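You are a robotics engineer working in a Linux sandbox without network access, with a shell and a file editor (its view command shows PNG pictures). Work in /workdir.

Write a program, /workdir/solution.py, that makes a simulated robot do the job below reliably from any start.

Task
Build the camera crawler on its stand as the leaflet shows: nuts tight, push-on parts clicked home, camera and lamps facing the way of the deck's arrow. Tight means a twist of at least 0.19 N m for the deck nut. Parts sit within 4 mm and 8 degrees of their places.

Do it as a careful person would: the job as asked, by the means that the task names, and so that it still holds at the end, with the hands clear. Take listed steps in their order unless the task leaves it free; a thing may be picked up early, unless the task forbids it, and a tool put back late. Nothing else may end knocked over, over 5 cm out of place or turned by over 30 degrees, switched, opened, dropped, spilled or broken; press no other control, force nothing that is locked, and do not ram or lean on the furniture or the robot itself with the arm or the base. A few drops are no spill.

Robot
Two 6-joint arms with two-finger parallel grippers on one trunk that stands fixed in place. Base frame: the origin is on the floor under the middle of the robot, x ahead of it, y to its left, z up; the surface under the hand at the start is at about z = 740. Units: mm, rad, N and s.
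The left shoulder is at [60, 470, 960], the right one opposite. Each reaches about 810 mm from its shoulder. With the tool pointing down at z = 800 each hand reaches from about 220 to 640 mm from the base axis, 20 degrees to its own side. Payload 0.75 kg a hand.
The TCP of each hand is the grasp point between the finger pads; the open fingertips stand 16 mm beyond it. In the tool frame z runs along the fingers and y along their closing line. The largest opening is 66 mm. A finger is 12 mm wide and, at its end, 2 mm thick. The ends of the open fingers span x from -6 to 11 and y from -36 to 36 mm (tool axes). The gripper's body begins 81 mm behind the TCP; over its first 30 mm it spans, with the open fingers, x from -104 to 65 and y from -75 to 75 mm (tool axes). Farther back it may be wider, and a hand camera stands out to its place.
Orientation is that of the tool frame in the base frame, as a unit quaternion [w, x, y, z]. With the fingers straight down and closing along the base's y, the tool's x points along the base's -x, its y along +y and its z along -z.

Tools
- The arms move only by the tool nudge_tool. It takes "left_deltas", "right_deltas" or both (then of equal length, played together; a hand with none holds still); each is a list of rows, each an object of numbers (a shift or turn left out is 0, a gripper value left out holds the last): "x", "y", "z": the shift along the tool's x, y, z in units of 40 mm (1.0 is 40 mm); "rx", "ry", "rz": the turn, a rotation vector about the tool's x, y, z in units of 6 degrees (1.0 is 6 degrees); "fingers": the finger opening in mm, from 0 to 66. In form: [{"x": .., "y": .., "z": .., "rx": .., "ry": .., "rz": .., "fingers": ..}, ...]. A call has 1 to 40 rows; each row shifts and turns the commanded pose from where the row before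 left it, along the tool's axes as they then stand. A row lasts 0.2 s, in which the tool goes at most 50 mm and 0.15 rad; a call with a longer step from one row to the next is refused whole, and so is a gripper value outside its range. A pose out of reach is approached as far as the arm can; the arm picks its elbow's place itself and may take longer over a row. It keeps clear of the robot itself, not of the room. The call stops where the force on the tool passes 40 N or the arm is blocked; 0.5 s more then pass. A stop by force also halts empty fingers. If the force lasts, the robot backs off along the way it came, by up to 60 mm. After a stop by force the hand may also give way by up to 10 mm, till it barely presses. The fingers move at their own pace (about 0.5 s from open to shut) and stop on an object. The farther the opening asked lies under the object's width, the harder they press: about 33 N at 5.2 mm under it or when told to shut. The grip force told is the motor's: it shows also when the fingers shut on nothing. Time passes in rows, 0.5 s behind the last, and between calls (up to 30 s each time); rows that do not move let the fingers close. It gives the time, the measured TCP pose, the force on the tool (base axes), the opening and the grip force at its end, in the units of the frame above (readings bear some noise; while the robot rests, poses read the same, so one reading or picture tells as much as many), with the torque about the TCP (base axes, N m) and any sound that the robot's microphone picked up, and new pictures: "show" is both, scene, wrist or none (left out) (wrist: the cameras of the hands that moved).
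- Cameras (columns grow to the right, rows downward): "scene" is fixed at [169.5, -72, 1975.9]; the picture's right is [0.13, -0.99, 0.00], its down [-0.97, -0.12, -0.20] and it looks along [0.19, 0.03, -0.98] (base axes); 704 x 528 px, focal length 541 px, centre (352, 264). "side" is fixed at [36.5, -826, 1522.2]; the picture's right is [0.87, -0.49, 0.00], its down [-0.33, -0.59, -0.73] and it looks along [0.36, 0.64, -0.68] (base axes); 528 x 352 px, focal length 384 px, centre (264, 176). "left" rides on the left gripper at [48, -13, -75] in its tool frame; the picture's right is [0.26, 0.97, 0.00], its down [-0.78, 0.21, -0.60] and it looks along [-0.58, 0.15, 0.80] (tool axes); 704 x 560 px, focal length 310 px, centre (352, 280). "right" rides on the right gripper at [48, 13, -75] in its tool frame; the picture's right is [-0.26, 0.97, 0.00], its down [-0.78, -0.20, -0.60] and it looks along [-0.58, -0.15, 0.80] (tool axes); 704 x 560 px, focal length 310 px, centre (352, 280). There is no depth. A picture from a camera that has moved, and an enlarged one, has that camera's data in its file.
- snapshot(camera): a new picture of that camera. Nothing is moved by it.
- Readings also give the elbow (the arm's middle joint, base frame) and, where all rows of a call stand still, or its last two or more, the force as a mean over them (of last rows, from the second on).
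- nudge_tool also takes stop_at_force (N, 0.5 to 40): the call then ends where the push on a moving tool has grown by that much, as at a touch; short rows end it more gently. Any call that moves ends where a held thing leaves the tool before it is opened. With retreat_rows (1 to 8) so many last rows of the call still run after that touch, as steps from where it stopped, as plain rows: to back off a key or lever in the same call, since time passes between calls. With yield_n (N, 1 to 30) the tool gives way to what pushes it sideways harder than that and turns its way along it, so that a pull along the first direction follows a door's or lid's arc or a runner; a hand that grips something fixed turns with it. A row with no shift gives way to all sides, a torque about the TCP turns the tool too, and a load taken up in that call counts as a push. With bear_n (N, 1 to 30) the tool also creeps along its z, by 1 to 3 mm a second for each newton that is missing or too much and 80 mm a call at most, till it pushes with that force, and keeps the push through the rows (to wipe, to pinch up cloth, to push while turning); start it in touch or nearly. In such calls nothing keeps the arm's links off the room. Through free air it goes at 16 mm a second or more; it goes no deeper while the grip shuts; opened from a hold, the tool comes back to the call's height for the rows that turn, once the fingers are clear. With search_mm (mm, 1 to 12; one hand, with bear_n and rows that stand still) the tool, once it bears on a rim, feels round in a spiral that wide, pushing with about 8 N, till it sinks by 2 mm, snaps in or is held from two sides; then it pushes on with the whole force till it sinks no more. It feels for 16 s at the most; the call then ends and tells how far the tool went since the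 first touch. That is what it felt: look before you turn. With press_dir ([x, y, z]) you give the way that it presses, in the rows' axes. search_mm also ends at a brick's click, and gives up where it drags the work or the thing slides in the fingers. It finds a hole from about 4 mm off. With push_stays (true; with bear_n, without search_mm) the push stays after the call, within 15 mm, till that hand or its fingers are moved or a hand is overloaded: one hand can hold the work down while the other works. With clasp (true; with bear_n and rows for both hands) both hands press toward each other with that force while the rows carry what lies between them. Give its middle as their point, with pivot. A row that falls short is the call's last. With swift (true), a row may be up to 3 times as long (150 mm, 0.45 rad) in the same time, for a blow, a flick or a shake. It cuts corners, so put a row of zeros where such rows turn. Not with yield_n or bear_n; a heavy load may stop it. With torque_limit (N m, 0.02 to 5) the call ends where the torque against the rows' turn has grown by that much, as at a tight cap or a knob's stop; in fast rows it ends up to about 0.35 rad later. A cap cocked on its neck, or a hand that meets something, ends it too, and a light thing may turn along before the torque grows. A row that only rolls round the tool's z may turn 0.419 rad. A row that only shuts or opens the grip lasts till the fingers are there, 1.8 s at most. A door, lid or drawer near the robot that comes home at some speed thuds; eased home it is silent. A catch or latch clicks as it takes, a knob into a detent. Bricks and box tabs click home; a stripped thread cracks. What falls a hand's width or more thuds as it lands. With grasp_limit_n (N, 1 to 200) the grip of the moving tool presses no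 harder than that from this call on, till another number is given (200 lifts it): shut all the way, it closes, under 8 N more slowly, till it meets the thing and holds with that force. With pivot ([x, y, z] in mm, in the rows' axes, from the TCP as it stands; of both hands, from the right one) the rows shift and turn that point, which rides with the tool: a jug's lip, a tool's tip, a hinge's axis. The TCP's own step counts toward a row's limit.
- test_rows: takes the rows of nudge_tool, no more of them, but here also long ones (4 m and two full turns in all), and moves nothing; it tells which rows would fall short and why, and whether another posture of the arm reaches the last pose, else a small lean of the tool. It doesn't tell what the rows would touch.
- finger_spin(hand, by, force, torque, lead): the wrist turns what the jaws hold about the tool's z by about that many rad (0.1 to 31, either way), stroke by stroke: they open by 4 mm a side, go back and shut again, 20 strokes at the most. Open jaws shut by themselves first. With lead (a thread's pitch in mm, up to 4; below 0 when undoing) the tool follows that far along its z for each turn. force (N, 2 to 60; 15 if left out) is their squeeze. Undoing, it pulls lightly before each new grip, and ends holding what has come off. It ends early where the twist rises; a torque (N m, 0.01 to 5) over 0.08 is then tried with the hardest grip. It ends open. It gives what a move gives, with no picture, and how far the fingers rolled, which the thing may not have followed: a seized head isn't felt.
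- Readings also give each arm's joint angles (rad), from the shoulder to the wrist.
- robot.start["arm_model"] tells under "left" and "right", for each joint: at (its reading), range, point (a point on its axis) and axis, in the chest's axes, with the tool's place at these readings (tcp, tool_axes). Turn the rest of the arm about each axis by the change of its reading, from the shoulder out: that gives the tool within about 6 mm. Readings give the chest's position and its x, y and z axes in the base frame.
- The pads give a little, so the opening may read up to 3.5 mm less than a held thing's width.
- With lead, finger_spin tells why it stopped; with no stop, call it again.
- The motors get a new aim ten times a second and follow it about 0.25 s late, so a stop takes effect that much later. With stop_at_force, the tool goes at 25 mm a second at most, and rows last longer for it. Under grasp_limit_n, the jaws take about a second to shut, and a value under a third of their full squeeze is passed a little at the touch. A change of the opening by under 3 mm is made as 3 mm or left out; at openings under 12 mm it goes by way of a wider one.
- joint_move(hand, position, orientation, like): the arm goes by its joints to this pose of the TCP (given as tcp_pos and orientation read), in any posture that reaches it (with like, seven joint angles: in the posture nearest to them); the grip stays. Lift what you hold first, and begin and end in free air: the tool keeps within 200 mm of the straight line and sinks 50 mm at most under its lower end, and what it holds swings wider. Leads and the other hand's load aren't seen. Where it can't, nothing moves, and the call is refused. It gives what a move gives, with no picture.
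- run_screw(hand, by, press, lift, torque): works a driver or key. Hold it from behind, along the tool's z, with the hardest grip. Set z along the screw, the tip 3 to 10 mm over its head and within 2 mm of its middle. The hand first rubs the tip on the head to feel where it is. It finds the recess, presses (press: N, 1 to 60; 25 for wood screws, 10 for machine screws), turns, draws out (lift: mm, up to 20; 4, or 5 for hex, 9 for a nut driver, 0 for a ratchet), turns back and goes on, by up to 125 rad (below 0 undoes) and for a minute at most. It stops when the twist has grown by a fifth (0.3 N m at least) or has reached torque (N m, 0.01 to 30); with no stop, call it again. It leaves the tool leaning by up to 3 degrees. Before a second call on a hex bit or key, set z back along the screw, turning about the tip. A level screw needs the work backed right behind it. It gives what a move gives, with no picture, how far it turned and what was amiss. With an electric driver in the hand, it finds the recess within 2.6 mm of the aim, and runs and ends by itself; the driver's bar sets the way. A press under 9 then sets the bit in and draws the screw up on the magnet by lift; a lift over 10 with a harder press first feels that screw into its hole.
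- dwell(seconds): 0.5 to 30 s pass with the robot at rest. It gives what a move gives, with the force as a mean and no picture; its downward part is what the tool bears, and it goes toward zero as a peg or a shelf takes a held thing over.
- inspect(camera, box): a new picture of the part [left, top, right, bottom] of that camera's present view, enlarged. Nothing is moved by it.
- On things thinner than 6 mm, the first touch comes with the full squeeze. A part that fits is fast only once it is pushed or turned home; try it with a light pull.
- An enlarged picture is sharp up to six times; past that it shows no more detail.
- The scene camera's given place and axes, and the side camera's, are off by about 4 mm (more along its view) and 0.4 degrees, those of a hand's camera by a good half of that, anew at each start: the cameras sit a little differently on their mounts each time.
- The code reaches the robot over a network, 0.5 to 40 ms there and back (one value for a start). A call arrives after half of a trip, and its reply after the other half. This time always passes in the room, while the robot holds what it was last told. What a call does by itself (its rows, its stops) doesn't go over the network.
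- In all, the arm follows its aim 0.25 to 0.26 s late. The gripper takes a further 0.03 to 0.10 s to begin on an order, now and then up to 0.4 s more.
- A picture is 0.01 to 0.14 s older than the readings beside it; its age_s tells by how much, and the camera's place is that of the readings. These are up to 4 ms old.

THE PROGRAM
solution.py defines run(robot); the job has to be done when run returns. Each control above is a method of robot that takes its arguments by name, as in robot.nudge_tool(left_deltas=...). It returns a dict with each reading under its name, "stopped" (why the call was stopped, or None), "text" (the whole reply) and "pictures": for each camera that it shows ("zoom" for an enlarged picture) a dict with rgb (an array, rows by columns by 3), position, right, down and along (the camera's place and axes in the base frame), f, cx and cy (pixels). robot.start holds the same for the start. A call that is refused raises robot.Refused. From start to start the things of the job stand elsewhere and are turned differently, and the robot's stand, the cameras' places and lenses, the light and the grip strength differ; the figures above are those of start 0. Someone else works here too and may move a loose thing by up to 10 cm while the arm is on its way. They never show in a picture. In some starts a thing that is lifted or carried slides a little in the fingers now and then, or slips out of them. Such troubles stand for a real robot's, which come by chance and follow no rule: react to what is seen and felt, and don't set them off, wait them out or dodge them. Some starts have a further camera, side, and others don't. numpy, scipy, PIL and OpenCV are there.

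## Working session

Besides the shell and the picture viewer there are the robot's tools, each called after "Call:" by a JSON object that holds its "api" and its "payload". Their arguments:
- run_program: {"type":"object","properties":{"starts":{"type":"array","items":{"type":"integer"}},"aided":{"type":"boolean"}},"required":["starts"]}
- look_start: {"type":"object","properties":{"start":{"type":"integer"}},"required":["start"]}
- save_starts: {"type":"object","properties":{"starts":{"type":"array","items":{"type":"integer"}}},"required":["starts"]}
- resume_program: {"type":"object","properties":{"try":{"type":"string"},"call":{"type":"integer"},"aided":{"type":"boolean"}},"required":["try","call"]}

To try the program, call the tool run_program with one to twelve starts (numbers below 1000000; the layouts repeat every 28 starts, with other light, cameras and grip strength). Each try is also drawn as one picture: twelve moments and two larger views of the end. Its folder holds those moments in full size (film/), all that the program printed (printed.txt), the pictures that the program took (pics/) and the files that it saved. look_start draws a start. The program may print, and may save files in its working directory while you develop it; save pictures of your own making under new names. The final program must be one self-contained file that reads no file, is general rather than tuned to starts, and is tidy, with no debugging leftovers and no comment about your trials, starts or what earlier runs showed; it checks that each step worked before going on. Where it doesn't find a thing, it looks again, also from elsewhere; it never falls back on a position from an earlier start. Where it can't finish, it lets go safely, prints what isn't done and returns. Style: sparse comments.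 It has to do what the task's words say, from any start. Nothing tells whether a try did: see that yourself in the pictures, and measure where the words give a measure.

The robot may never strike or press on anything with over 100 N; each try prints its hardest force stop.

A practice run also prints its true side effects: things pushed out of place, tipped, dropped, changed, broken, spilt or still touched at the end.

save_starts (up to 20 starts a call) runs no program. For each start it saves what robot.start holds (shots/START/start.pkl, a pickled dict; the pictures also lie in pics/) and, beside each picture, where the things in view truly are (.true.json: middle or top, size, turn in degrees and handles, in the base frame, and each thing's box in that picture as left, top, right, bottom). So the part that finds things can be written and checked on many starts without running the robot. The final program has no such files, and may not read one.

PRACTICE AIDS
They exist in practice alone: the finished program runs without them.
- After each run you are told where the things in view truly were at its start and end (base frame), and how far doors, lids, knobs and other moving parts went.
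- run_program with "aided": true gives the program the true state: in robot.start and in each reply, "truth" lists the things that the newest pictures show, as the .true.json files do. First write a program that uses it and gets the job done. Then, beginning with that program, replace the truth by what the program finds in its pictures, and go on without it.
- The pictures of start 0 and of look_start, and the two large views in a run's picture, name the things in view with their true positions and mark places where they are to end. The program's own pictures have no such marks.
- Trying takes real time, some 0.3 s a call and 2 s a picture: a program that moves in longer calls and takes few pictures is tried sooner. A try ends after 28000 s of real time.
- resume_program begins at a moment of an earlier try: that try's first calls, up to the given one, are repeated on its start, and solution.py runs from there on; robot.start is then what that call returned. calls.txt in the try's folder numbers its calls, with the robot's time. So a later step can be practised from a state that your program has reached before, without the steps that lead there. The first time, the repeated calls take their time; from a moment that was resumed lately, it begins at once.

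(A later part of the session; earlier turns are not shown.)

```bash
cd /workdir/dev; sed -n 95,294p p5_arm.py
```

```text
        return inverse(self.side, inv(self.base) @ T)

    def solve(self, T):
        """Joint angles for the pose, or for one a little nearer where it needs the arm's full stretch."""
        inward = unit(shoulder(self.side) - apply(T, -HAND * EZ))
        for mm in range(25):
            q = self.inverse(frame(mm * inward) @ T)
            if q[2] - self.offsets[2] - ELBOW_BEND > 0.16:
                if abs(q[5] - self.q[5]) > 5 and abs(q[5]) > 3:
                    q[5] -= 2 * np.pi * np.sign(q[5])
                return q
        raise Trouble("a pose is out of reach")

    def rows_to(self, aim):
        aim = np.clip(aim, LOWEST, HIGHEST)
        for n in itertools.count(max(1, int(np.abs(aim - self.aim).max() / 0.14))):
            poses = [forward(self.side, q) for q in np.linspace(self.aim, aim, n + 1)]
            steps = np.array([gap(a, b) for a, b in zip(poses, poses[1:])])
            if np.linalg.norm(steps[:, :3], axis=1).max() < 42 and np.linalg.norm(steps[:, 3:], axis=1).max() < 0.14:
                self.aim = aim
                return [row_between(a, b) for a, b in zip(poses, poses[1:])]

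    def send(self, rows, moving=True, **options):
        while rows:
            self.read(self.robot.nudge_tool(**{self.side + "_deltas": rows[:40]}, **options))
            trace("nudge", self, len(rows), options)  #D
            rows = rows[40:]
            if self.reply["stopped"] or "out of reach" in self.reply["text"] or "search_mm" in options:
                self.aim, self.bias, self.adrift = self.joints + self.sag, self.sag, True
                if not options and moving:
                    raise Trouble(f"the {self.side} arm was stopped: {self.reply['stopped'] or 'out of reach'}")
                break

    def give(self, force, tip):
        """How far the joints give when the tip, a point in the tool's frame, pushes with that force."""
        return jacobian(self.side, self.q).T @ np.r_[force, np.cross(self.pose[:3, :3] @ tip, force)] / STIFFNESS

    def push(self, force, tip):
        ahead = self.give(-force * EZ, tip)
        self.send(self.rows_to(self.joints + self.bias + ahead + np.clip(ahead, -FRICTION, FRICTION)) + [{}] * 4)

    def press(self, most, tip, lowest):
        """Push down ever harder, till something snaps, the force is the most allowed or the tip has sunk to that height."""
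        force, level = 5, apply(self.pose, tip)[2]
        for _ in range(16):
            self.push(force, tip)
            before, level = level, apply(self.pose, tip)[2]
            trace("say", "push", force, level - lowest, self.force, self.width)  #D
            if self.snapped or level < lowest or (force == most and before - level < 1):
                break
            force = min(force + 4 * (before - level < 1.5), most)
        self.follow([self.q], free=False)

    def feel(self, force, search):
        """Feel round for a way down."""
        self.send([{}] * 5, bear_n=force, search_mm=search, press_dir=(-forward(self.side, self.aim)[2, :3]).tolist())

    def roll(self, by, **options):
        """Turn only the last joint; gives the twist against it."""
        self.send(self.rows_to(self.aim + by * np.eye(6)[5]) + [{}] * 3, **options)
        return -float(self.reply[self.side + "_wrist_torque"] @ self.pose[:3, 2])

    def anchor(self):
        """In free air, make the robot's commanded pose the one that is reckoned with here."""
        if self.adrift:
            aim, like = self.joints + self.sag, self.reply[self.side + "_joint angles"]
            T = forward(self.side, aim)
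            x, y, z, w = Rotation.from_matrix(T[:3, :3]).as_quat().tolist()
            before = self.pose  #D
            self.read(self.robot.joint_move(hand=self.side, position=(T[:3, 3] - self.drift).tolist(),
                                            orientation=[w, x, y, z], like=list(like)))
            trace("say", "anchor", mmdeg(gap(before, self.pose)), (self.sag * 1e3).round())  #D
            self.aim, self.bias, self.adrift = aim, self.sag, False

    def follow(self, path, free=True, opening=None):
        """Go through these joint angles, aiming ahead of each joint's friction; then ease off."""
        rows, last = [], self.q
        for q in path:
            way = np.sign(q - last) * (np.abs(q - last) > 1e-4)
            self.way = np.where(way != 0, way, self.way)
            rows += self.rows_to(q - self.offsets + self.bias + way * FRICTION)
            last = q
        rows += [{}, {}] + self.rows_to(q - self.offsets + self.bias)
        if opening is not None and opening != self.opening:
            self.opening = rows[0]["fingers"] = float(opening)
        self.send(rows)
        if free:
            self.bias = (self.bias + self.aim - self.joints) / 2

    def line(self, T, **options):
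        """Go straight to the pose."""
        start = self.pose
        step = gap(start, T)
        n = 1 + int(max(norm(step[:3]) / 25, norm(step[3:]) / 0.1))
        self.follow([self.solve(moved(start, step * (i + 1) / n)) for i in range(n)], **options)

    def miss(self, T):
        step = gap(self.pose, T)
        return max(norm(step[:3]), 60 * norm(step[3:]))

    def trim(self, T, tip=PAD, upward=0.3, free=True):
        """Make a small move toward the pose with only those joints that are worth moving; tells whether any were.
        What counts is the place of the tip, a point in the tool's frame, and its height only by that share."""
        lever = np.eye(6)
        lever[:3, 3:] = -skew(self.pose[:3, :3] @ tip)
        weights = np.array([[1], [1], [upward], [50], [50], [50]]) * lever
        J, miss = weights @ jacobian(self.side, self.q), weights @ gap(self.pose, T)
        steps = np.linalg.pinv(J * JOINT_SETS[:, None], 1e-6) @ miss * JOINT_SETS
        slips = np.linalg.norm(J, axis=0) * SLIP * JOINT_SETS * np.where(steps * self.way > 0, 0.5, 1)
        step = steps[np.argmin(((steps @ J.T - miss) ** 2 + slips ** 2).sum(1))]
        if step.any():
            self.follow([self.q + step / 2, self.q + step], free)
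        return bool(step.any())

    def reach(self, T, within=0.7, tries=4, tip=PAD, upward=0.3):
        """Go straight to the pose and correct what is left."""
        if self.miss(T) > 6:
            self.line(T)
        for _ in range(tries):
            off = (apply(T, tip) - apply(self.pose, tip)) * (1, 1, upward)
            trace("reach", off, gap(self.pose, T))  #D
            if max(norm(off), 40 * norm(gap(self.pose, T)[3:])) < within or not self.trim(T, tip, upward):
                break

    def grip(self, opening):
        self.opening = float(opening)
        self.send([{"fingers": self.opening}], moving=False)

    def camera(self, joints=None):
        return self.forward((self.joints if joints is None else joints) + self.offsets) @ self.mount

    def picture(self, points=None):
        """A view from the hand, enlarged round the points, and the joint readings that go with it."""
        if points is None:
            picture = self.robot.snapshot(camera=self.side)["pictures"][self.side]
        else:
            whole = View(self.lens.rgb, self.lens.f, *self.lens.centre, self.camera())
            picture = self.robot.inspect(camera=self.side, box=zoom_box(whole, points))["pictures"]["zoom"]
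        view = View.of(picture, self.gains)
        joints = inverse(self.side, view.T @ inv(self.told_mount))
        view.joints = self.joints if np.isnan(joints).any() else joints
        view.T = self.camera(view.joints)
        view.hand = view.T @ inv(self.mount)
        view.hidden = [(finger_shape(round(self.width)), view.hand)]
        return view

    def find_fingers(self, views):
        """Set the camera's mount by the open fingers in its views."""
        views = [View(v.rgb, v.f, *v.centre, self.told_mount) for v in views]
        prior = spread(2, 0.25)
        starts = [seek(v, BLADES, np.eye(4), prior, (), 5, depths=(-2.5, 0, 2.5)) for v in views[:3]]
        found = fit(views, BLADES, np.eye(4), prior, spans=(4, 2), start=max(starts, key=lambda f: f.score).T)
        trace("fingers", self.side, found.score, gap(np.eye(4), found.T))  #D
        if found.score > 0.3:
            self.mount = inv(found.T) @ self.told_mount


Sighting = namedtuple("Sighting", "arm view thing seen info")


def sighting(arm, view, thing, found, prior):
    """What a fit tells of the thing's pose before the camera, apart from the prior and with the slop of the arm."""
    back = np.kron(np.eye(2), view.T[:3, :3].T)
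    doubt = np.linalg.inv(found.info - 0.9 * prior) + np.linalg.inv(spread(*((0.5, 0.15) if arm else (1.0, 0.5))))
    return Sighting(arm, view, thing, inv(view.T) @ found.T, np.linalg.cholesky(np.linalg.inv(back @ doubt @ back.T)).T)


def calibrate(arms, sightings, flat):
    """Solve for each arm's joint offsets, camera mount and base, the scene camera's error and the poses of the things seen."""
    things = list(dict.fromkeys(s.thing for s in sightings))
    sizes = np.array([[0.03] * 6, [0.3] * 3 + [0.3 * DEG] * 3, [5, 5, 1.2, 0.007, 0.007, 0.001]] * 2 + [[4, 4, 7, 0.007, 0.007, 0.007]] +
                     [[20, 20, 0.2, 0.001, 0.001, 0.2] if t in flat else [20, 20, 10, 0.2, 0.2, 0.2] for t in things])
    pivots = {arm: frame(shoulder(arm.side)) for arm in arms}

    def unpack(x):
        x = x.reshape(-1, 6) * sizes
        models = {arm: (offsets, moved(shift(z=10), mount) @ shift(z=-10) @ arm.mount, moved(pivots[arm], base) @ inv(pivots[arm]))
                  for arm, (offsets, mount, base) in zip(arms, np.split(x[:6], 2))}
        return models, moved(np.eye(4), x[6]), {t: moved(t.T, step) for t, step in zip(things, x[7:])}

    def misses(x):
        models, scene, poses = unpack(x)
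        eyes = {}
        for s in sightings:
            if s.view not in eyes:
                offsets, mount, base = models.get(s.arm, [None] * 3)
                eyes[s.view] = inv(base @ forward(s.arm.side, s.view.joints + offsets) @ mount if s.arm else s.view.T @ scene)
        now = np.array([eyes[s.view] @ poses[s.thing] for s in sightings])
        turns = Rotation.from_matrix(now[:, :3, :3] @ seen[:, :3, :3].transpose(0, 2, 1)).as_rotvec()
        return np.r_[np.einsum("nij,nj->ni", infos, np.c_[(now - seen)[:, :3, 3], turns]).ravel(), x]

    seen, infos = np.array([s.seen for s in sightings]), np.array([s.info for s in sightings])
    result = least_squares(misses, np.zeros(sizes.size), loss="soft_l1", f_scale=1.5, max_nfev=25, ftol=1e-4)
    models, scene, poses = unpack(result.x)
    trace("calibrate", np.abs(result.fun[:6 * len(sightings)]).reshape(-1, 6).max(1), (result.x.reshape(-1, 6) * sizes)[:7] * 1e3)  #D
    for arm in arms:
        arm.offsets, arm.mount, arm.base = models[arm]
    for thing in things:
        thing.T = poses[thing]
    return scene
```

```bash
cd /workdir/dev; cat p4_parts.py
```

```text
# ---------------------------------------------------------------- the kit

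BOTH = (-1, 1)
PAD = np.array([3.6, 0.0, 9.0])
TIP = np.array([3.6, 0.0, 16.5])


def pin(x, y, zs, radius, tip):
    return [rod((x, y, zs[0]), (x, y, zs[1] - 1.5), radius, METAL, False), peg(x, y, (zs[1] - 0.9, zs[1]), tip, METAL)]


def bevelled(x, y, z, bevel, paint):
    return hull([(i * (x - b), j * (y - b), k * (z - bevel + b)) for i, j, k in itertools.product(BOTH, repeat=3)
                 for b in (0, bevel)], paint)


def stand_solids():
    solids = [box((-85, 85), (-48, 48), (0, 12), MOSS, 2), box((-55, 55), (-36, 36), (12, 46), MOSS)]
    for i, j in itertools.product(BOTH, BOTH):
        levels = ((46, 55, 28.8), (52.4, 55, 28.8), (56, 53.5, 31))
        solids.append(hull([(i * x, j * y, z) for z, end, face in levels for x in (34, end) for y in (face, 36)], MOSS))
    return solids


def chassis_solids():
    solids, wall = [box((-35.7, 35.7), (-18.2, 18.2), (0, 14), SLATE)], (0, 26)
    for i in BOTH:
        solids += [box((-35.7, 35.7), (i * 18.2, i * 28), wall, SLATE), box((i * 35.7, i * 56), (-28, 28), wall, SLATE),
                   box((i * 56, i * 60.4), (-49.5, 49.5), wall, SLATE), box((i * 95.6, i * 100), (-49.5, 49.5), wall, SLATE),
                   box((i * 60.4, i * 95.6), (-4.4, 4.4), wall, SLATE), box((i * 100, i * 125), (-26, 26), (0, 10), SLATE),
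                   peg(i * 50, 0, (26, 43.8), 7.4, METAL), *pin(i * 50, 0, (43.8, 61.3), 3, 1.9)]
        for j in BOTH:
            side = (j * 45.6, j * 49.5)
            solids += [box((i * 60.4, i * 95.6), (j * 4.4, j * 45.6), (0, 10), SLATE),
                       box((i * 60.4, i * 73.4), side, wall, SLATE), box((i * 82.6, i * 95.6), side, wall, SLATE),
                       box((i * 73.4, i * 82.6), side, (0, 17.2), SLATE), *pin(i * 113, j * 16, (10, 25.5), 2.9, 2)]
    return solids


def deck_solids():
    solids = [box((-100, 100), (-48, 48), (0, 4), ORANGE), *walls(0, 0, (9.4, 9.4), 5.9, (4, 22), ORANGE),
              *walls(-83, 0, (12.4, 20.4), 2.4, (4, 10), ORANGE),
              hull([(x, y, z) for x, y in ((72, 9.4), (72, -9.4), (97.3, 0)) for z in (3, 4.1)], WHITE)]
    for i in BOTH:
        solids += [peg(i * 50, 0, (3.5, 4.05), 3.7, BLACK), *pin(-86, i * 38, (4, 15.4), 2.4, 1.2),
                   *pin(38, i * 40, (4, 15.1), 2.9, 1.5), *pin(-38, i * 40, (4, 15.1), 2.9, 1.5),
                   hull([(82 + a * h, i * 30 + b * h, z) for h, z in ((3.7, 4), (3.7, 13.7), (2.6, 15))
                         for a in BOTH for b in BOTH], BLACK)]
    return solids


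def bar_solids():
    half = [(38, 0, 14)] + [(21 + 17 * np.cos(a), 0, 75 + 17 * np.sin(a)) for a in np.linspace(0, np.pi / 2, 4)]
    path = half + [(-x, y, z) for x, y, z in half[::-1]]
    return [peg(i * 38, 0, (0, 14), 6.9, BLACK) for i in BOTH] + [rod(a, b, 5, METAL, False) for a, b in zip(path, path[1:])]


def rack_solids():
    return [box((-168, 168), (-134.5, 134.5), (0, 9), WOOD), *walls(132, -88, (9.5, 9.5), 9, (9, 24), WOOD),
            *(box((x, x + 40), (-22, 118), (9, 31), WOOD) for x in (30, 120)),
            *(box((x - 3.6, x + 3.6), (-3.6, 3.6), (9, 19), WOOD) for x in (-62, -128)),
            *(peg(x, y, (9, 20), 2, WOOD) for x, y in ((-62, 108.5), (-62, 58.5), *itertools.product((-15.5, 60.5), (-68, -114))))]


def leans(centre, axis, width, cost=0.0, pad=PAD, most=180):
    """Tool poses that pinch at centre along axis, up to most degrees from above, each with its width and its cost."""
    R = np.c_[np.cross(axis, np.roll(axis, 1)), axis, np.roll(axis, 1)]
    poses = [frame(centre, R) @ turn(EY, degrees) @ turn(EZ, roll) @ shift(*-pad)
             for degrees in range(0, 360, 15) for roll in (0, 180)]
    return [(T, width, cost) for T in poses if angle(T[:3, 2], -EZ) < most + 1]


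def spins(step):
    return [turn(EZ, degrees) for degrees in range(0, 360, step)]


class Kind:
    """A kind of thing. It looks the same in its twin poses and can lie with each of its rests pointing up;
    lays are the rests that it may be put down in."""

    def __init__(self, name, solids, count=1, key=None, twins=spins(360), rests=(EZ,), lays=(0,), grips=(), pitch=2.0):
        self.name, self.count, self.key, self.twins = name, count, key, np.array(twins)
        self.shape = Shape(solids, pitch)
        self.rests = [self.resting(unit(up)) for up in rests]
        self.lays = [self.rests[i] for i in lays]
        self.grips, self.widths, self.grip_costs = (np.array([grip[i] for grip in grips]) for i in range(3))

    def resting(self, up):
        T = frame(R=align(up, EZ) if up[2] > -0.999 else rot(EX * np.pi))
        return shift(*-apply(T, self.shape.middle)[:2], -apply(T, self.shape.skin)[:, 2].min()) @ T

    def twin_near(self, T, guess):
        return min(T @ self.twins, key=lambda S: norm(gap(S, guess) * (1, 1, 1, 50, 50, 50)))


def propped(x, z, degrees):
    return np.array([x, np.tan(degrees * DEG), z])


SIX_WAYS = (EZ, EY, -EY, EX, -EX, -EZ)
LEAFLET = Kind("leaflet", [hull([(x + t, y, z) for x, z in ((0, 3), (149, 260)) for y in (-210, 210) for t in (0, 3)], WHITE)],
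               key=WHITE, pitch=6)
RACK = Kind("parts rack", rack_solids(), key=WOOD, pitch=4)
BOARD = Kind("board", [box((-167, 167), (-128, 128), (0, 9), WOOD),
                       *(box((x - 5, x + 5), (-106, -22), (9, 18), WOOD) for x in (-8, 132))], key=WOOD, pitch=4)
STAND = Kind("stand", stand_solids(), key=MOSS, twins=spins(180),
             grips=[g for j in BOTH for z, cost in ((54.4, 0), (56, 0.5))
                    for g in leans((44, j * 32.4, z), EY, 7.2, cost, most=45) + leans((44.5, j * 32.4, z), EX, 21, cost + 1, most=45)])
CHASSIS = Kind("chassis", chassis_solids(), key=SLATE, twins=spins(180), grips=leans((0, 0, 14), EY, 56))
DECK = Kind("deck", deck_solids(), key=ORANGE, grips=leans((0, 0, 15), EY, 30.6) + leans((0, 0, 15), EX, 30.6))
WHEEL = Kind("wheel unit", [box((-17, 17), (-20, 20), (-13.5, 15.2), METAL), box((-12.2, 12.2), (-16.8, 1.9), (14.6, 15.4), BLACK),
                            rod((0, 29.4, 0), (0, 51.3, 0), 37, BLACK), rod((0, 29.2, 0), (0, 52.2, 0), 22, YELLOW),
                            rod((0, 20, 0), (0, 29.4, 0), 2, METAL)], 4, BLACK,
             rests=(propped(0, 1, 25.6), EZ, propped(1, 0, 22.5), propped(-1, 0, 22.5), propped(0, -1, 23.8), -EY, EY), lays=(0, 2, 3, 5),
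             grips=leans((0, 2, 10), EX, 34, most=60) + leans((0, 0, 12.5), EX, 34, 0.4, most=45) + leans((0, -2, 0), EX, 34, 0.3)
             + leans((0, -2, 1), EZ, 29.5, 0.3)
             + [(turn(EY, a) @ T, *rest) for a in range(0, 360, 30) for T, *rest in leans((0, 41, 31), EY, 24, 3, most=15)])
BATTERY = Kind("battery", [bevelled(35, 17.5, 13.5, 1.5, BLUE)], key=BLUE, twins=spins(180),
               rests=(EZ, EY, -EZ, EX), lays=(0, 1, 3),
               grips=leans((0, 0, 8.5), EY, 35, most=60) + leans((0, 0, 0), EY, 35, 0.3) + leans((0, 0, 0), EZ, 27, 0.3)
               + leans((22, 0, 0), EY, 35, 1))
RECEIVER = Kind("receiver", [bevelled(12, 20, 12, 1.4, GREEN)], key=GREEN, twins=spins(180),
                rests=(EZ, EX, -EZ, EY), lays=(0, 1),
                grips=leans((0, 0, 4), EY, 40, most=75) + leans((0, 0, 2), EX, 24) + leans((0, 0, 0), EY, 40, 0.3))
BUMPER = Kind("bumper", [box((-11, 11), (-45, 45), (0, 20), RED, 1.5), *(peg(0, j * 16, (-0.05, 20.05), 3.6, BLACK) for j in BOTH)],
              2, RED, twins=spins(180) + [shift(z=20) @ turn(axis, 180) for axis in (EX, EY)], rests=(EZ, EX, EY), lays=(0, 1, 2),
              grips=leans((0, 0, 21.5), EX, 22, most=45) + leans((0, 0, 11), EX, 22) + leans((0, 0, 10), EZ, 20)
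              + leans((0, 34, 10), EZ, 20, 1) + leans((0, 34, 10), EX, 22, 1))
CAMERA = Kind("mast camera", [box((-9, 9), (-9, 9), (0, 46), BLACK), box((-26, 22), (-20, 20), (46, 82), WHITE, 3.5),
                              rod((22, 0, 64), (34, 0, 64), 13, BLACK)], key=BLACK, rests=SIX_WAYS, lays=(1, 2, 3, 5),
              grips=leans((0, 0, 64), EY, 40) + leans((4, 0, 64), EX, 60, 0.7) + leans((-18, 0, 64), EZ, 36, 1)
              + [g for axis in (EX, EY) for g in leans((0, 0, 32), axis, 18, 1.5) + leans((0, 0, 18), axis, 18, 2.5)])
LAMP = Kind("lamp", [*walls(0, 0, (4.5, 4.5), 4.5, (0, 12), YELLOW), box((-13.7, 13.7), (-11.7, 11.7), (12, 36), YELLOW, 2),
                     rod((13, 0, 24), (14.7, 0, 24), 9, METAL)], 2, YELLOW, rests=SIX_WAYS, lays=(0, 1, 2, 3),
            grips=leans((0, 0, 24), EY, 24) + leans((0.5, 0, 24), EX, 29) + leans((0, 0, 18), EZ, 36, 1.5))
NUT = Kind("deck nut", [peg(0, 0, (0, 10.5), 9, METAL), peg(0, 0, (10.5, 25), 12.25, METAL), peg(0, 0, (-0.05, 25.05), 3.3, BLACK)],
           2, twins=spins(15), rests=(EZ, EX, -EZ), lays=(0, 1),
           grips=leans((0, 0, 18), EY, 24.6, pad=PAD * EZ) + leans((0, 0, 26), EY, 24.6, 1.5, most=45)
           + leans((0, 0, 23.5), EY, 24.6, 3, PAD + 5 * EZ, 60), pitch=1.5)
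ANTENNA = Kind("antenna", [peg(0, 0, (0, 28), 6.5, BLACK), peg(0, 0, (28, 87.3), 3.4, BLACK)], 2, BLACK, twins=spins(15),
               rests=(EZ, EX), lays=(0, 1), grips=leans((0, 0, 20), EY, 13) + leans((0, 0, 20), EY, 13, 4, PAD + 6 * EZ))
BAR = Kind("roll bar", bar_solids(), 2, BLACK, twins=spins(180), rests=(EZ, EY - 0.022 * EZ), lays=(0, 1),
           grips=leans((0, 0, 92), EY, 10, pad=PAD - EZ) + leans((38, 0, 50), EX, 10, 3) + leans((38, 0, 50), EX, 10, 4, PAD + 6.5 * EZ))
FIXTURES = (LEAFLET, RACK, BOARD)
KINDS = (*FIXTURES, STAND, DECK, CHASSIS, BATTERY, RECEIVER, BUMPER, WHEEL, LAMP, CAMERA, BAR, ANTENNA, NUT)
RACK_PLACES = {WHEEL: [shift(x, y, 47) @ turn(EZ, 90) for x in (50, 140) for y in (5.5, 93.5)],
               BAR: [shift(22.5, y, 9) for y in (-68, -114)],
               ANTENNA: [shift(-62, y, 9) for y in (108.5, 58.5)]}


def tips(centre, opening, *axes):
    """Tool poses with the fingertips, so far apart along one of the axes, on a part's top."""
    return opening, np.array([T for axis in axes for T, *_ in leans(centre, axis, opening, pad=TIP, most=45)])


PRESSES = {CHASSIS: tips((0, 0, 26), 44, EY), WHEEL: tips((0, 2, 15.2), 18, EX, EY), BATTERY: tips((0, 0, 13.5), 20, EX, EY),
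           BUMPER: tips((0, 0, 20), 50, EY), DECK: tips((0, 0, 4), 56, EX, EY), NUT: tips((0, 0, 25), 13, EY),
           RECEIVER: tips((0, 0, 12), 12, EX, EY), CAMERA: tips((0, 0, 82), 14, EX, EY), LAMP: tips((0, 0, 36), 5, EX, EY),
           ANTENNA: tips((0, 0, 88.8), 0, EY), BAR: tips((0, 0, 97), 26, EX)}


def mark(normal, level, inside, beside, lookalikes):
    """A label, lens or hole on one face: points in it and beside it, and the poses that only it tells apart."""
    u, v = np.roll(normal, 1), np.roll(normal, 2)
    return Mark(normal, *(np.array([normal * level + a * u + b * v for a, b in p]) for p in (inside, beside)), lookalikes)


def grid(us, vs):
    return list(itertools.product(us, vs))


Mark = namedtuple("Mark", "normal inside beside lookalikes")
MARKS = {
    WHEEL: mark(EZ, 15.3, grid((-7, 0, 7), (-12, -7, -2)), grid((-8, 0, 8), (7, 11, 15)), [turn(EY, a) for a in (90, 180, 270)]),
    LAMP: mark(EX, 14.5, grid((-4, 0, 4), (20, 24, 28)), grid((-9.3, 9.3), (14.7, 33.3)), spins(90)[1:]),
    BUMPER: mark(EZ, 20, grid((-1, 1), (-17, -15, 15, 17)), grid((-3, 3), (-28, 0, 28)),
                 [shift(z=10) @ turn(EY, 90) @ shift(z=-10)]),
    BATTERY: mark(EZ, 13.5, grid(range(-24, 25, 2), (-1.5, 0, 1.5)), grid(range(-24, 25, 8), (-9, 9)), [turn(EX, 180)]),
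    RECEIVER: mark(EZ, 12, grid((-1.5, 0, 1.5), range(-13, 14)), grid((-7.5, 7.5), range(-12, 13, 6)),
                   [turn(EY, a) for a in (90, 180, 270)]),
    NUT: mark(EZ, 25, grid((-1, 1), (-1, 1)), grid((-5, 5), (-5, 5)), []),
}
```

```bash
cd /workdir/runs; for r in 04[5-9]_* 05[0-3]_*; do [ -f $r/log.txt ] && grep -E "^\[" $r/log.txt | awk -v r=$r '/hover receiver/{on=1} on && /(receiver|say push|heard|since the first|TROUBLE)/ && !/fit (held|heldfar|look)|RELERR|truth/{ s=$0; gsub(/ +/," ",s); sub(/ F \[.*/,"",s); sub(/TEXT nudge_tool/,"",s); sub(/the (left|right) tool went since the first touch/,"",s); sub(/it sank and bears.*/,"SANK",s); sub(/^\[[0-9]+\] (say)?/,"",s); gsub(/ receiver/,"",s); out=out "|" substr(s,1,42)} on && /CHECKPOINT/ && !/hover/{n++} on && /look (mast|lamp|antenna)/{print r, out; out=""; on=0} END{if(out!="")print r,out}' | sed -E 's/\| hover[^|]*//g; s/\[ /[/g; s/ +/ /g' | cut -c1-520; done | head -60
```

```text
045_start1022 | down [-0.7 -0.3 2.8 0. 0.1 -0. ]| down [-0.2 -0.2 2.6 0.1 -0. 0. ]| : [-0.2, -0.6, 0.0]| felt [-0.3 -0.8 2.6 -0.2 -1. -0.3]| seen [-0.4 -0.6 1.4 6.3 4.6 -0.2]| push 5 6.39 [3.3 0. 19.7] 38.70| heard: snap| push 9 5.78 [4.8 -0.6 24.5] 39.00
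045_start1025 | down [0.1 -0.9 5.8 -0.3 -0.1 -0.1]| down [0.4 -0.9 5.6 -0.3 -0.1 -0.1]| : [-1.4, 2.9, -3.7]| felt [-0.3 1. 1.8 -2.2 -2. 0.8]| seen [-0.1 1.7 2.3 -1.7 -2.2 1. ]| push 5 6.98 [2.7 -4. 22.2] 38.70| heard: snap| push 9 6.01 [2.1 -5.5 21.9] 38.70
045_start1027 | down [0. 0.3 2.6 -0.2 0. -0. ]| down [0.5 -0.1 2.5 -0.4 0. -0. ]| : [-0.6, 1.2, -1.3] | heard: snap | stopp| felt [0.5 0.6 1.1 -2.3 -1.1 -0.3]| seen [0.7 0.2 -0.1 -10.3 -3.5 -0.3]
045_start1028 | down [1.5 -2.2 7.1 -0.5 -0.5 -0.1]| down [0.9 -1.2 7.1 -0.5 -0.3 -0.1]| : [-0.1, 1.2, -4.7] | stopped in row 5 (l| felt [0.2 -0.6 2.4 -1.3 0.2 0. ]| seen [-0.2 -0.4 2.8 2. 6.9 0. ]| down [-0.2 0.3 3.5 0.2 0.2 0.2]| down [-0. 0. 1.2 0.1 0. 0. ]| seen [-1.2 0.8 2.8 -2. -3.9 0. ]| down [2.5 -1.3 7. -0.2 -0.3 0.1]| down [3.1 -2. 6.9 -0.3 -0.3 0.1]| : [-4.9, 4.4, -4.5] | stopped in row 5 (l| felt [-1.3 0.9 2.7 -2. -1.3 0.1]| seen [-1.4 0.9 2.7 -1.8 -1. 0.1]| down [-0.2 0.6 3.5 -0.3 -0.1 0.2]| down [0.1 0
046_start1029 | down [0.3 0.2 6.6 -0.1 -0.4 0.1]| down [0.1 -0.9 6. -0.2 -0.1 0.1]| : [-2.6, 1.5, -4.6]| felt [-0.3 -1.1 1.1 -0.9 -1.4 -6. ]| seen [-0.4 -1.2 2.4 -3.8 -0.6 1.3]| heard: snap| push 5 6.40 [-1. -7.8 22.9] 40.00
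046_start1031 | down [0.1 0.1 2.2 0. 0.1 -0.1]| down [0.6 -0.1 2.1 -0. -0. -0.1]| : [-0.4, 0.5, -1.2] | heard: snap | stopp| felt [0.8 -0.6 0.8 -1.5 -0.2 -0.8]| seen [0.8 -0.3 1.1 -0.2 -0.4 -0.5]
046_start1034 | down [-0.4 0.3 2.7 -0. 0. 0. ]| down [-0.2 -0.3 2.3 -0.2 -0. 0.1]| : [0.1, -0.4, -1.1] | heard: snap | stopp| felt [0.6 -1.2 0.9 -0.9 0.1 -0.3]| seen [0.7 -1.1 1. -0.3 -0.3 -0.1]
050_start1023 | down [-0.6 0.5 2.6 -0.2 0.3 -0.1]| down [-0.2 -0.2 1.8 -0.7 -0. -0.2]| seen [-0.5 -0.2 2. -0.7 0.2 -0.3]| push 5 7.16 [3.6 -4.6 8.6] 38.80| push 9 7.16 [3.4 -4.2 14.7] 38.80| heard: snap| push 13 6.66 [-1.4 1.5 15. ] 38.80
050_start1024 | down [-0.5 0.5 2.5 0.2 0.5 -0.2]| down [-0.3 0.1 2.4 -0. 0.3 -0.2]| : [-1.2, 2.0, -0.2]| felt [-1. 1.3 1.6 -2.2 -1.2 0.2]| seen [-1.1 1.3 1.6 -2.1 -1.1 0.1]| heard: snap| push 5 5.59 [3.2 -6.8 22. ] 38.90
050_start1030 | down [1.1 -2.9 6.5 -0.8 -0.4 0. ]| down [1.1 -2.9 6.4 -0.9 -0.5 0. ]| : [-2.4, 4.3, -4.5] | stopped in row 5 (l| felt [-0.4 0.1 1.9 -1.2 -1.1 0.1]| seen [-0.5 0.2 1.9 -1.1 -1.1 0.1]| push 5 6.54 [3.3 -5.8 12.5] 38.80| heard: snap| push 9 5.83 [0.4 -1.2 15. ] 38.80
050_start1033 | down [0.4 -0.9 6.1 -0.7 -0.3 -0.1]| down [-0.7 0.7 5.6 -0.7 -0.4 -0.1]| : [0.1, 0.6, -4.8] | heard: snap | stoppe| felt [1. -1.1 1. -0.6 -0.7 -1. ]| seen [0.6 -1.1 1.4 -0.4 0.4 -1.1]
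050_start1034 | down [1. -1.1 6. -0.9 -0.8 0.2]| down [0.6 -0.6 5.6 -1. -1. 0.4]| : [-1.0, 0.3, -4.8] | heard: snap | stopp| felt [0.6 -1.2 0.9 -0.7 -0.6 -0.3]| seen [0.6 -1. 1.2 -0.3 -0.6 -0.1]
050_start1035 | down [0.7 -1.3 6.3 -0.2 -0.3 -0. ]| down [0.7 -1.2 6.2 -0.7 -0.6 -0. ]| : [-2.2, 2.9, -3.9]| felt [-0.7 0.8 1.8 -2.8 -1.8 0.3]| seen [-0.5 1.5 2.7 4. -4.7 0.4]| down [0.2 -0. 2.7 -0.1 0.6 0. ]| down [0.5 -0.1 1.1 -0.4 0.4 0.1]| seen [1. 1. 2.4 0.9 -0.1 0.1]| push 5 7.16 [-1.2 2.4 6.2] 38.70| push 9 6.87 [-0.9 0.2 12.3] 38.70| push 13 6.77 [3.9 -6. 17.9] 38.70| push 17 6.66 [3.7 -3.8 21.6] 38.70| push 21 6.54 [0.1 1.4 23.3] 38.70| heard: snap| push 25 5.31 [9.3 -11.4 30. ] 38.70
051_start1032 | down [0.1 0.5 3.5 0.2 -0.5 -0.1]| down [0.2 0. 2.1 -0.1 -0.5 0. ]| : [-0.3, 0.3, -1.0] | heard: snap | stopp| felt [0.1 -0.2 0.6 -1.1 -0.3 -0.8]| seen [0.6 0.3 1.5 4.1 -6. -0.6]
052_start2016 | down [-0.8 0.1 3.9 -1.1 -0.4 -0.6]| down [-0.8 0.1 3. -1.3 -1.1 -0.7]| : [-1.0, 2.1, -0.3]| felt [-1.6 1.6 2.7 -3.4 -3.3 -0.6]| seen [-1.7 1.6 2.9 -3.2 -3.2 -0.2]| down [-0.6 -0.1 2.9 -0.4 -0.4 -0.4]| down [-0.8 -0.3 3.1 -0.6 -1. -0.3]| : [0.8, 0.9, -1.1] | heard: snap | stoppe| felt [0.2 -0.8 1.6 -1.3 -1.2 -1.4]| seen [0.2 -0.8 1.8 -1. 0.2 -1.4]
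052_start2017 | down [0.2 -1.5 6. -0.8 0. 0.2]| down [-0.1 -1. 5.9 -1.1 -0. 0.1]| : [-0.9, 2.4, -4.1]| felt [-0.8 0.6 1.7 -2.2 -0.8 -0.5]| seen [-0.8 0.6 1.7 -2.1 -0.7 -0.4]| heard: snap| push 5 5.37 [3.8 -10.3 22. ] 38.80
052_start2018 | down [0.7 0.8 6.3 0.9 0.1 -0.1]| down [0.6 0.6 6.3 0.9 0.1 -0.1]| : [0.6, -0.2, -4.8] | heard: snap | stopp| felt [1.3 0.6 1. 0.7 -0.2 -0.1]| seen [1.3 0.4 1.1 -0.3 -0.4 0.1]
052_start2019 | down [0.2 0.6 2.7 -0.1 0.2 -0.2]| down [0.8 0.2 1.8 -0.3 0.2 -0. ]| seen [0.6 0.3 2. -0.3 0.2 -0. ]| push 5 6.75 [3.4 -5.4 9.7] 38.80| push 9 6.65 [2.4 -4.5 12.9] 38.80| heard: snap| push 13 5.63 [-2.8 1.7 14. ] 38.80
052_start2020 | down [0.4 -0.8 6.2 -0.6 0.2 0. ]| down [0.3 0.5 5.2 -0.6 0.2 -0.3]| : [0.2, 0.3, -1.4] | heard: snap | stoppe| felt [1.5 -0.5 1.4 -1.6 0.3 0.8]| seen [1.5 -0.5 1.6 -0.9 0. 0.6]
052_start2021 | down [-0.3 0.4 2.9 -1.1 -0.1 0.2]| down [0.1 -0.4 3. -1.5 -0.3 0.1]| : [0.3, 0.0, -1.4] | heard: snap | stoppe| felt [0.4 -0.4 1.5 -2.7 -0.6 0.1]| seen [0.3 -0.8 0.4 -9.3 4.5 -0.1]
052_start2022 | down [0.2 -0.5 3.4 -0.6 -0.1 0.1]| down [0.1 -0.3 2.4 -0.9 -0.3 0.1]| : [0.6, -0.7, -0.1]| felt [1. -1.4 2. -2.4 -0.7 0.4]| seen [0.6 -1.4 2.1 -1.7 6.5 0.2]| heard: snap| push 5 5.84 [2.1 -6. 15.5] 39.00
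053_start2023 | down [1.3 -3.3 7.1 -1. -0.6 0.3]| down [1.2 -3.2 7.2 -0.6 -0.5 0.2]| : [-4.2, 7.6, -5.1] | stopped in row 5 (l| felt [-0.3 1.3 2.4 -2.5 -2. 1. ]| seen [-0.5 3.1 -0.4 4.7 0.4 1. ]| push 5 4.36 [0.9 -2.7 11.1] 38.70| push 9 4.36 [-0.6 2.9 14.9] 38.70| heard: snap| push 13 3.33 [1.8 -2.6 16.6] 38.90
053_start2024 | down [-0. -0.7 4. -0.2 -0.4 0.2]| down [0. -0.7 2.7 -0.5 -0.6 0.2]| : [0.0, 0.0, -1.3] | heard: snap | stoppe| felt [0.8 -1.1 1.2 -1.8 -0.9 0.2]| seen [0.8 -1.1 1.6 -0.4 -0.8 0.3]
053_start2025 | down [0.3 -0.8 5.5 -0.1 -0.4 -0. ]| down [0.5 -0.9 2.4 0.1 -0.2 -0. ]| down [0.5 -0.9 2.3 -0. -0.2 -0. ]| : [0.4, -0.9, -1.1] | heard: snap | stopp| felt [1.2 -2.2 1.1 -0.7 -0.3 -0.1]| seen [1.2 -2.1 1.4 -0.3 -0.5 -0.1]
053_start2026 | down [-0.4 -0. 3.8 -0.4 -0.5 0. ]| down [0.2 -0.6 2.4 -0.9 -0.8 0.3]| : [0.2, 0.0, -1.5] | heard: snap | stoppe| felt [0.1 -0.5 0.8 -1.6 -0.7 0.6]| seen [0.2 -0.5 1.4 -0.3 -0.8 0.1]
053_start2027 | down [1.6 -0.6 7.2 -0. -0.4 -0.1]| : [-4.8, 1.3, -4.6] | stopped in row 5 (l| felt [-1.2 0.2 2.5 -0.3 -2.4 0.4]| seen [-1.4 0.1 2.6 -2. 4.8 0.4]| down [0.5 0.6 5.4 0.1 -0.1 -0.1]| down [0.7 0.2 5.5 -0.1 -0.1 0.1]| : [2.2, 1.1, -3.2]| felt [4.3 1.5 1.8 -0.1 -1.3 -0.4]| seen [4. 1.4 2. -0.2 -1. -0.5]| push 5 4.22 [-3.5 -2.3 15.2] 38.80| push 5 2.61 [0.5 -2.6 18.1] 38.80| push 5 2.19 [-5.3 -0.9 19.7] 38.80| push 9 -0.09 [-4.1 -0.2 19.9] 38.80|fit seated 0.10 99 [-1. 0.1 -0. 0.1 -0.5 -|fit seated 0.21 1
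053_start2028 | down [-0.2 0.5 4.1 -0.4 0. -0.4]| down [0. 0.4 1.9 -0.5 -0.1 -0.6]| seen [-0.5 0.5 2.2 -0.4 0. -0.6]| push 5 6.69 [1.7 -1.8 6.7] 38.80| push 9 6.79 [1.5 -4.6 11.3] 38.80| push 13 6.79 [-0.8 0.8 13.9] 38.80| heard: snap| push 17 5.70 [3. -3.8 16.7] 38.80
053_start2034 | down [-0.1 0.2 2.7 0. 0.3 0. ]| down [0.1 -0.7 1.8 -0.2 0.2 -0.1]| seen [0. -0.6 2. -0.2 0.1 -0. ]| push 5 6.85 [-0.9 0.4 6.2] 38.80| push 9 6.75 [-1.9 -0.2 9.3] 38.80| push 13 6.64 [-1. -1. 13.5] 38.80| heard: snap| push 17 5.74 [4.3 -6.4 20.1] 38.80
```

```bash
cd /workdir/runs; for r in 04[0-9]_* 05[0-3]_*; do [ -f $r/log.txt ] && grep -E "^\[" $r/log.txt | awk -v r=$r '/fit seated/{k=$4; if(k=="deck"||k=="mast"||k=="roll"||k=="wheel")k=$4 $5; last=$0} /say push/{p=p " " $4 ":" $5} /heard/{p=p " " substr($0,index($0,"heard"),12)} /say (hover|seen)/{p=""} /say pat/{ if (k ~ /lamp|antenna|receiver|mast/) {sub(/.*\[/,"[",last); print r, k, last, p, "PAT", $4}; p=""}' ; done | cut -c1-260 | tail -30; cd ../dev; grep -n "covered\|def move_crawler\|class Seat" -A0 p*.py; sed -n 1,48p p8_job.py
```

```text
045_start1022 antenna [-0.4 -0.1  2.6 -0.6 -0.9  0. ]  5:11.43 9:11.43 13:11.23 17:11.13 21:11.01 25:8.97 25:6.53 25:-0.85 5:15.24 5:12.92 5:11.71 9:6.54 9:6.34 heard: snap 13:5.33 PAT 0.44
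053_start2024 lamp [-0.  -0.3  1.4 -0.3  0.6  0.4]  5:8.96 9:8.86 13:8.68 17:8.49 21:8.20 25:7.69 5:12.68 5:9.36 5:6.86 5:6.76 9:6.46 heard: snap 13:5.56 PAT 0.97
p6_find.py:256:        covered = (self.small.render([(thing.shape, thing.T)]) != ANY).astype(np.uint8)
--
p6_find.py:258:            self.odds[covered > 0, WOOD] = 0
--
p6_find.py:261:            covered[:] = 0
p6_find.py:262:            covered[v, u] = 1
--
p6_find.py:264:            self.open &= cv2.dilate(covered, np.ones((21, 21) if thing.kind is LEAFLET else (3, 3))) == 0
p6_find.py:265:        self.rims |= cv2.dilate(covered, np.ones((5, 5))) > 0
--
p7_plan.py:14:class Seat(Thing):
--
p7_plan.py:436:    def covered(self):
--
p7_plan.py:458:    def move_crawler(self, T):
--
p8_job.py:718:            off = self.look_at_seat(seat, []) if seat.filled and not self.covered else None
--
p8_job.py:885:        """Have the parts that merely lie on their seats, and aren't covered, looked at again."""
--
p8_job.py:887:            if seat.kind in (BUMPER, BAR) or seat.kind in (WHEEL, BATTERY) and not self.covered:


# ---------------------------------------------------------------- the job

TIGHT = 0.27
PATIENCE = 8
MOST_GIVE = np.array([0.125, 0.04, 0.06, 0.1, 0.06, 0.05])
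PECKS = [r * np.array([np.cos(a), np.sin(a)]) for r, n in ((0, 2), (1.4, 5), (2.8, 8)) for a in np.arange(n) * 2 * np.pi / n]
CUBE = np.array(list(itertools.product(BOTH, repeat=3)), float)


def levelled(T, height=0.0):
    return frame((*T[:2, 3], TABLE + height)) @ turn(EZ, heading(T))


def viewpoints(arm, terrain, point, distances):
    """Tool poses with the point in good view of the hand's camera, and their costs."""
    out = point - shoulder(arm.side)
    poses = np.array([frame(point, rot(EZ * np.arctan2(out[1], out[0]))) @ turn(EY, 180 - tilt) @ turn(EX, lean) @ S
                      @ shift(0.24 * d - 48, 0, 75 - 0.97 * d)
                      for tilt in range(-15, 76, 15) for lean in (-20, 0, 20) for S in spins(45) for d in distances])
    room = terrain.room(spread_out(poses, np.vstack([finger_points(WIDEST)[::4], BODY])), 18)
    costs = np.where(room > 25, strain(arm, poses), np.inf)
    return poses[np.isfinite(costs)], costs[np.isfinite(costs)]


def pinched(hand, T, mm, degrees):
    """Information on a held thing's pose T, known so well about the pads in the hand's axes."""
    A = np.kron(np.eye(2), hand[:3, :3].T) @ np.block([[np.eye(3), -skew(apply(hand, PAD) - T[:3, 3])], [np.zeros((3, 3)), np.eye(3)]])
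    return A.T @ spread(mm, degrees) @ A


def fit_seated(view, seat):
    """Fit a part that is on its seat or part of the way in, in the seat's frame."""
    fits = []
    for height in np.linspace(0, seat.depth, 4):
        tilts = [turn(axis, a) for axis in (EX, EY) for a in (-12, 12) if 0 < height < seat.depth]
        prior = spread((1.2, 1.2, 4), (5, 5, 2) if height else 2)
        fits += [seek(view, seat.shape, shift(z=height) @ S, prior, view.hidden, 3) for S in [np.eye(4)] + tilts]
        if fits[0].score > 0.6:
            break
    fits = [f._replace(score=f.score * (f.count > 15)) for f in fits]
    return max(fits, key=lambda f: f.score * (1.1 if f is fits[0] else 1))


class Eyes(Bench):
    """Keeps the bench's picture of the table up to date."""
```

```bash
cd /workdir/dev; grep -n "class Seat" -A32 p*.py | cut -d- -f3- | head -70; grep -n "def covered" -B2 -A32 p7_plan.py | cut -d- -f2-; grep -n "def crowding" -A14 p7_plan.py | cut -d- -f2-;  grep -n "def access" -A22 p7_plan.py | cut -d- -f2-
```

```text
p7_plan.py:14:class Seat(Thing):
    """A part in its place on the crawler; depth is how far it goes into what takes it."""

    def __init__(self, step, kind, base, place, depth):
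        super().__init__(kind, base.T @ place)
        self.on_stand = place if base.on_stand is None else base.on_stand @ place
        self.step, self.base, self.depth = step, base, depth
        self.push_on, self.filled, self.threaded, self.fast, self.done = 6 < step < 10, False, False, False, False

    @property
    def entry(self):
        return self.T @ shift(z=HELD_ABOVE.get(self.kind, 0))


def seats_on(stand):
    chassis = Seat(2, CHASSIS, stand, shift(z=46), 10)
    deck = Seat(5, DECK, chassis, shift(z=43.8), 17.5)
    return [chassis,
            *(Seat(3, WHEEL, chassis, shift(i * 78, j * 24.7, 24) @ turn(EZ, 90 - 90 * j), 16) for i in BOTH for j in BOTH),
            Seat(4, BATTERY, chassis, shift(z=27.5), 12),
            *(Seat(4, BUMPER, chassis, shift(i * 113, 0, 10), 15.5) for i in BOTH),
            deck,
            *(Seat(6, NUT, deck, shift(i * 50, 0, 4), 13.5) for i in BOTH),
            Seat(7, RECEIVER, deck, shift(-83, 0, 16), 6),
            Seat(7, CAMERA, deck, shift(z=4), 18),
            *(Seat(8, LAMP, deck, shift(82, j * 30, 4), 11) for j in BOTH),
            *(Seat(9, ANTENNA, deck, shift(-86, j * 38, 4), 11.5) for j in BOTH),
            *(Seat(10, BAR, deck, shift(0, j * 40, 4), 11.2) for j in BOTH)]


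def block_points(xs, ys, zs, pitch):
    axes = [np.linspace(a, b, 2 + int(abs(b - a) / pitch)) for a, b in (xs, ys, zs)]
    points = np.array(list(itertools.product(*axes)))

    @property
436:    def covered(self):
        return any(s.filled and s.kind is DECK for s in self.seats)

    def things(self, *but):
        return [t for t in self.loose + [s for s in self.seats if s.filled] if t not in but]

    def terrain_of_fixtures(self):
        return Terrain([t for t in self.loose if t.kind in FIXTURES])

    def terrain_under(self, thing):
        return Terrain([t for t in self.things(thing) if t.kind in (*FIXTURES, STAND) or t.on_stand is not None])

    def missing(self, kind):
        return kind.count - sum(t.kind is kind for t in self.things())

    def empty_seats(self, kind):
        return [s for s in self.seats if s.kind is kind and not s.filled]

    def plan_for(self, T):
        self.station = Thing(STAND, T)
        self.seats = seats_on(self.station)

    def move_crawler(self, T):
        self.stand.T = self.station.T = T
        for seat in self.seats:
            seat.T = T @ seat.on_stand

    def stand_way(self):
        return towing_way(self.stand.T, *self.tow) if self.tow else self.stand.T[None]

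    def at_step(self, step):
        """What will stand on the table when that step begins."""
        gone = {STAND} | {s.kind for s in self.seats if s.step < step}
76:def crowding(terrain, tools, opening):
    """The cost of how near the gripper comes to the terrain in these poses; infinite where it does more than brush it."""
    fingers, body = spread_out(tools, finger_points(round(opening))), spread_out(tools, BODY)
    least = terrain.room(fingers, 1)
    cost = np.where((least > -0.6) & (terrain.room(body, 9) > 4), 6.0 * (least < 1.2), np.inf)
    return cost + 2.0 * (terrain.room(fingers, 3) < 1.2) + 0.6 * (terrain.room(fingers, 6) < 1.2) + (terrain.room(body, 18) < 12)


def strain(arm, tools, lift=0.0, reserve=0.0):
    """The cost of the arm's posture for these poses; infinite where it can't take them, with that reserve
    in the elbow, or can't rise so far from them."""
    q = arm.inverse(tools) - arm.offsets
    bend, wrist = q[..., 2] - ELBOW_BEND, q[..., 4]
    tilt = np.arccos(np.clip(-tools[..., 2, 2], -1, 1))
    near_limits = np.maximum([q[..., 1] - 1.15, 0.6 - bend, 0.6 - wrist, wrist - 1.85], 0)
170:def access(terrain, kind, grip, part, tool, letting_go=False):
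    """The cost of getting the open gripper to that grip or away from it, and the opening to do it with."""
    way = way_out(kind, part, tool)
    hold, up = tuple((inv(part) @ tool).round(2).ravel()), tuple(np.round(4 * way @ part[:3, :3]))
    poses, best = np.array([tool, frame(30 * way) @ tool]), (np.inf, WIDEST)
    for spare, cost in ((14, 0), (24, 0.1), (7, 0.7), (3.4, 1.5))[:3 + letting_go]:
        opening = round(min(WIDEST, kind.widths[grip] + spare))
        if cost < best[0]:
            cost += crowding(terrain, poses, opening).max()
            if cost < best[0] and clears(kind, hold, opening, up):
                best = cost, opening
    return best


Option = namedtuple("Option", "arm grip hold part tool")


class Options:
    """The ways in which the arms could hold a thing at some places, with costs that are checked when needed."""

    def __init__(self, arms, kind, places, terrain, seated=False, tweaks=EXACT, reserve=0.0):
        self.arms, self.kind, self.terrain, self.seated = arms, kind, terrain, seated
        place, grip, part, tool, costs = grips_at(kind, places, tweaks)
```

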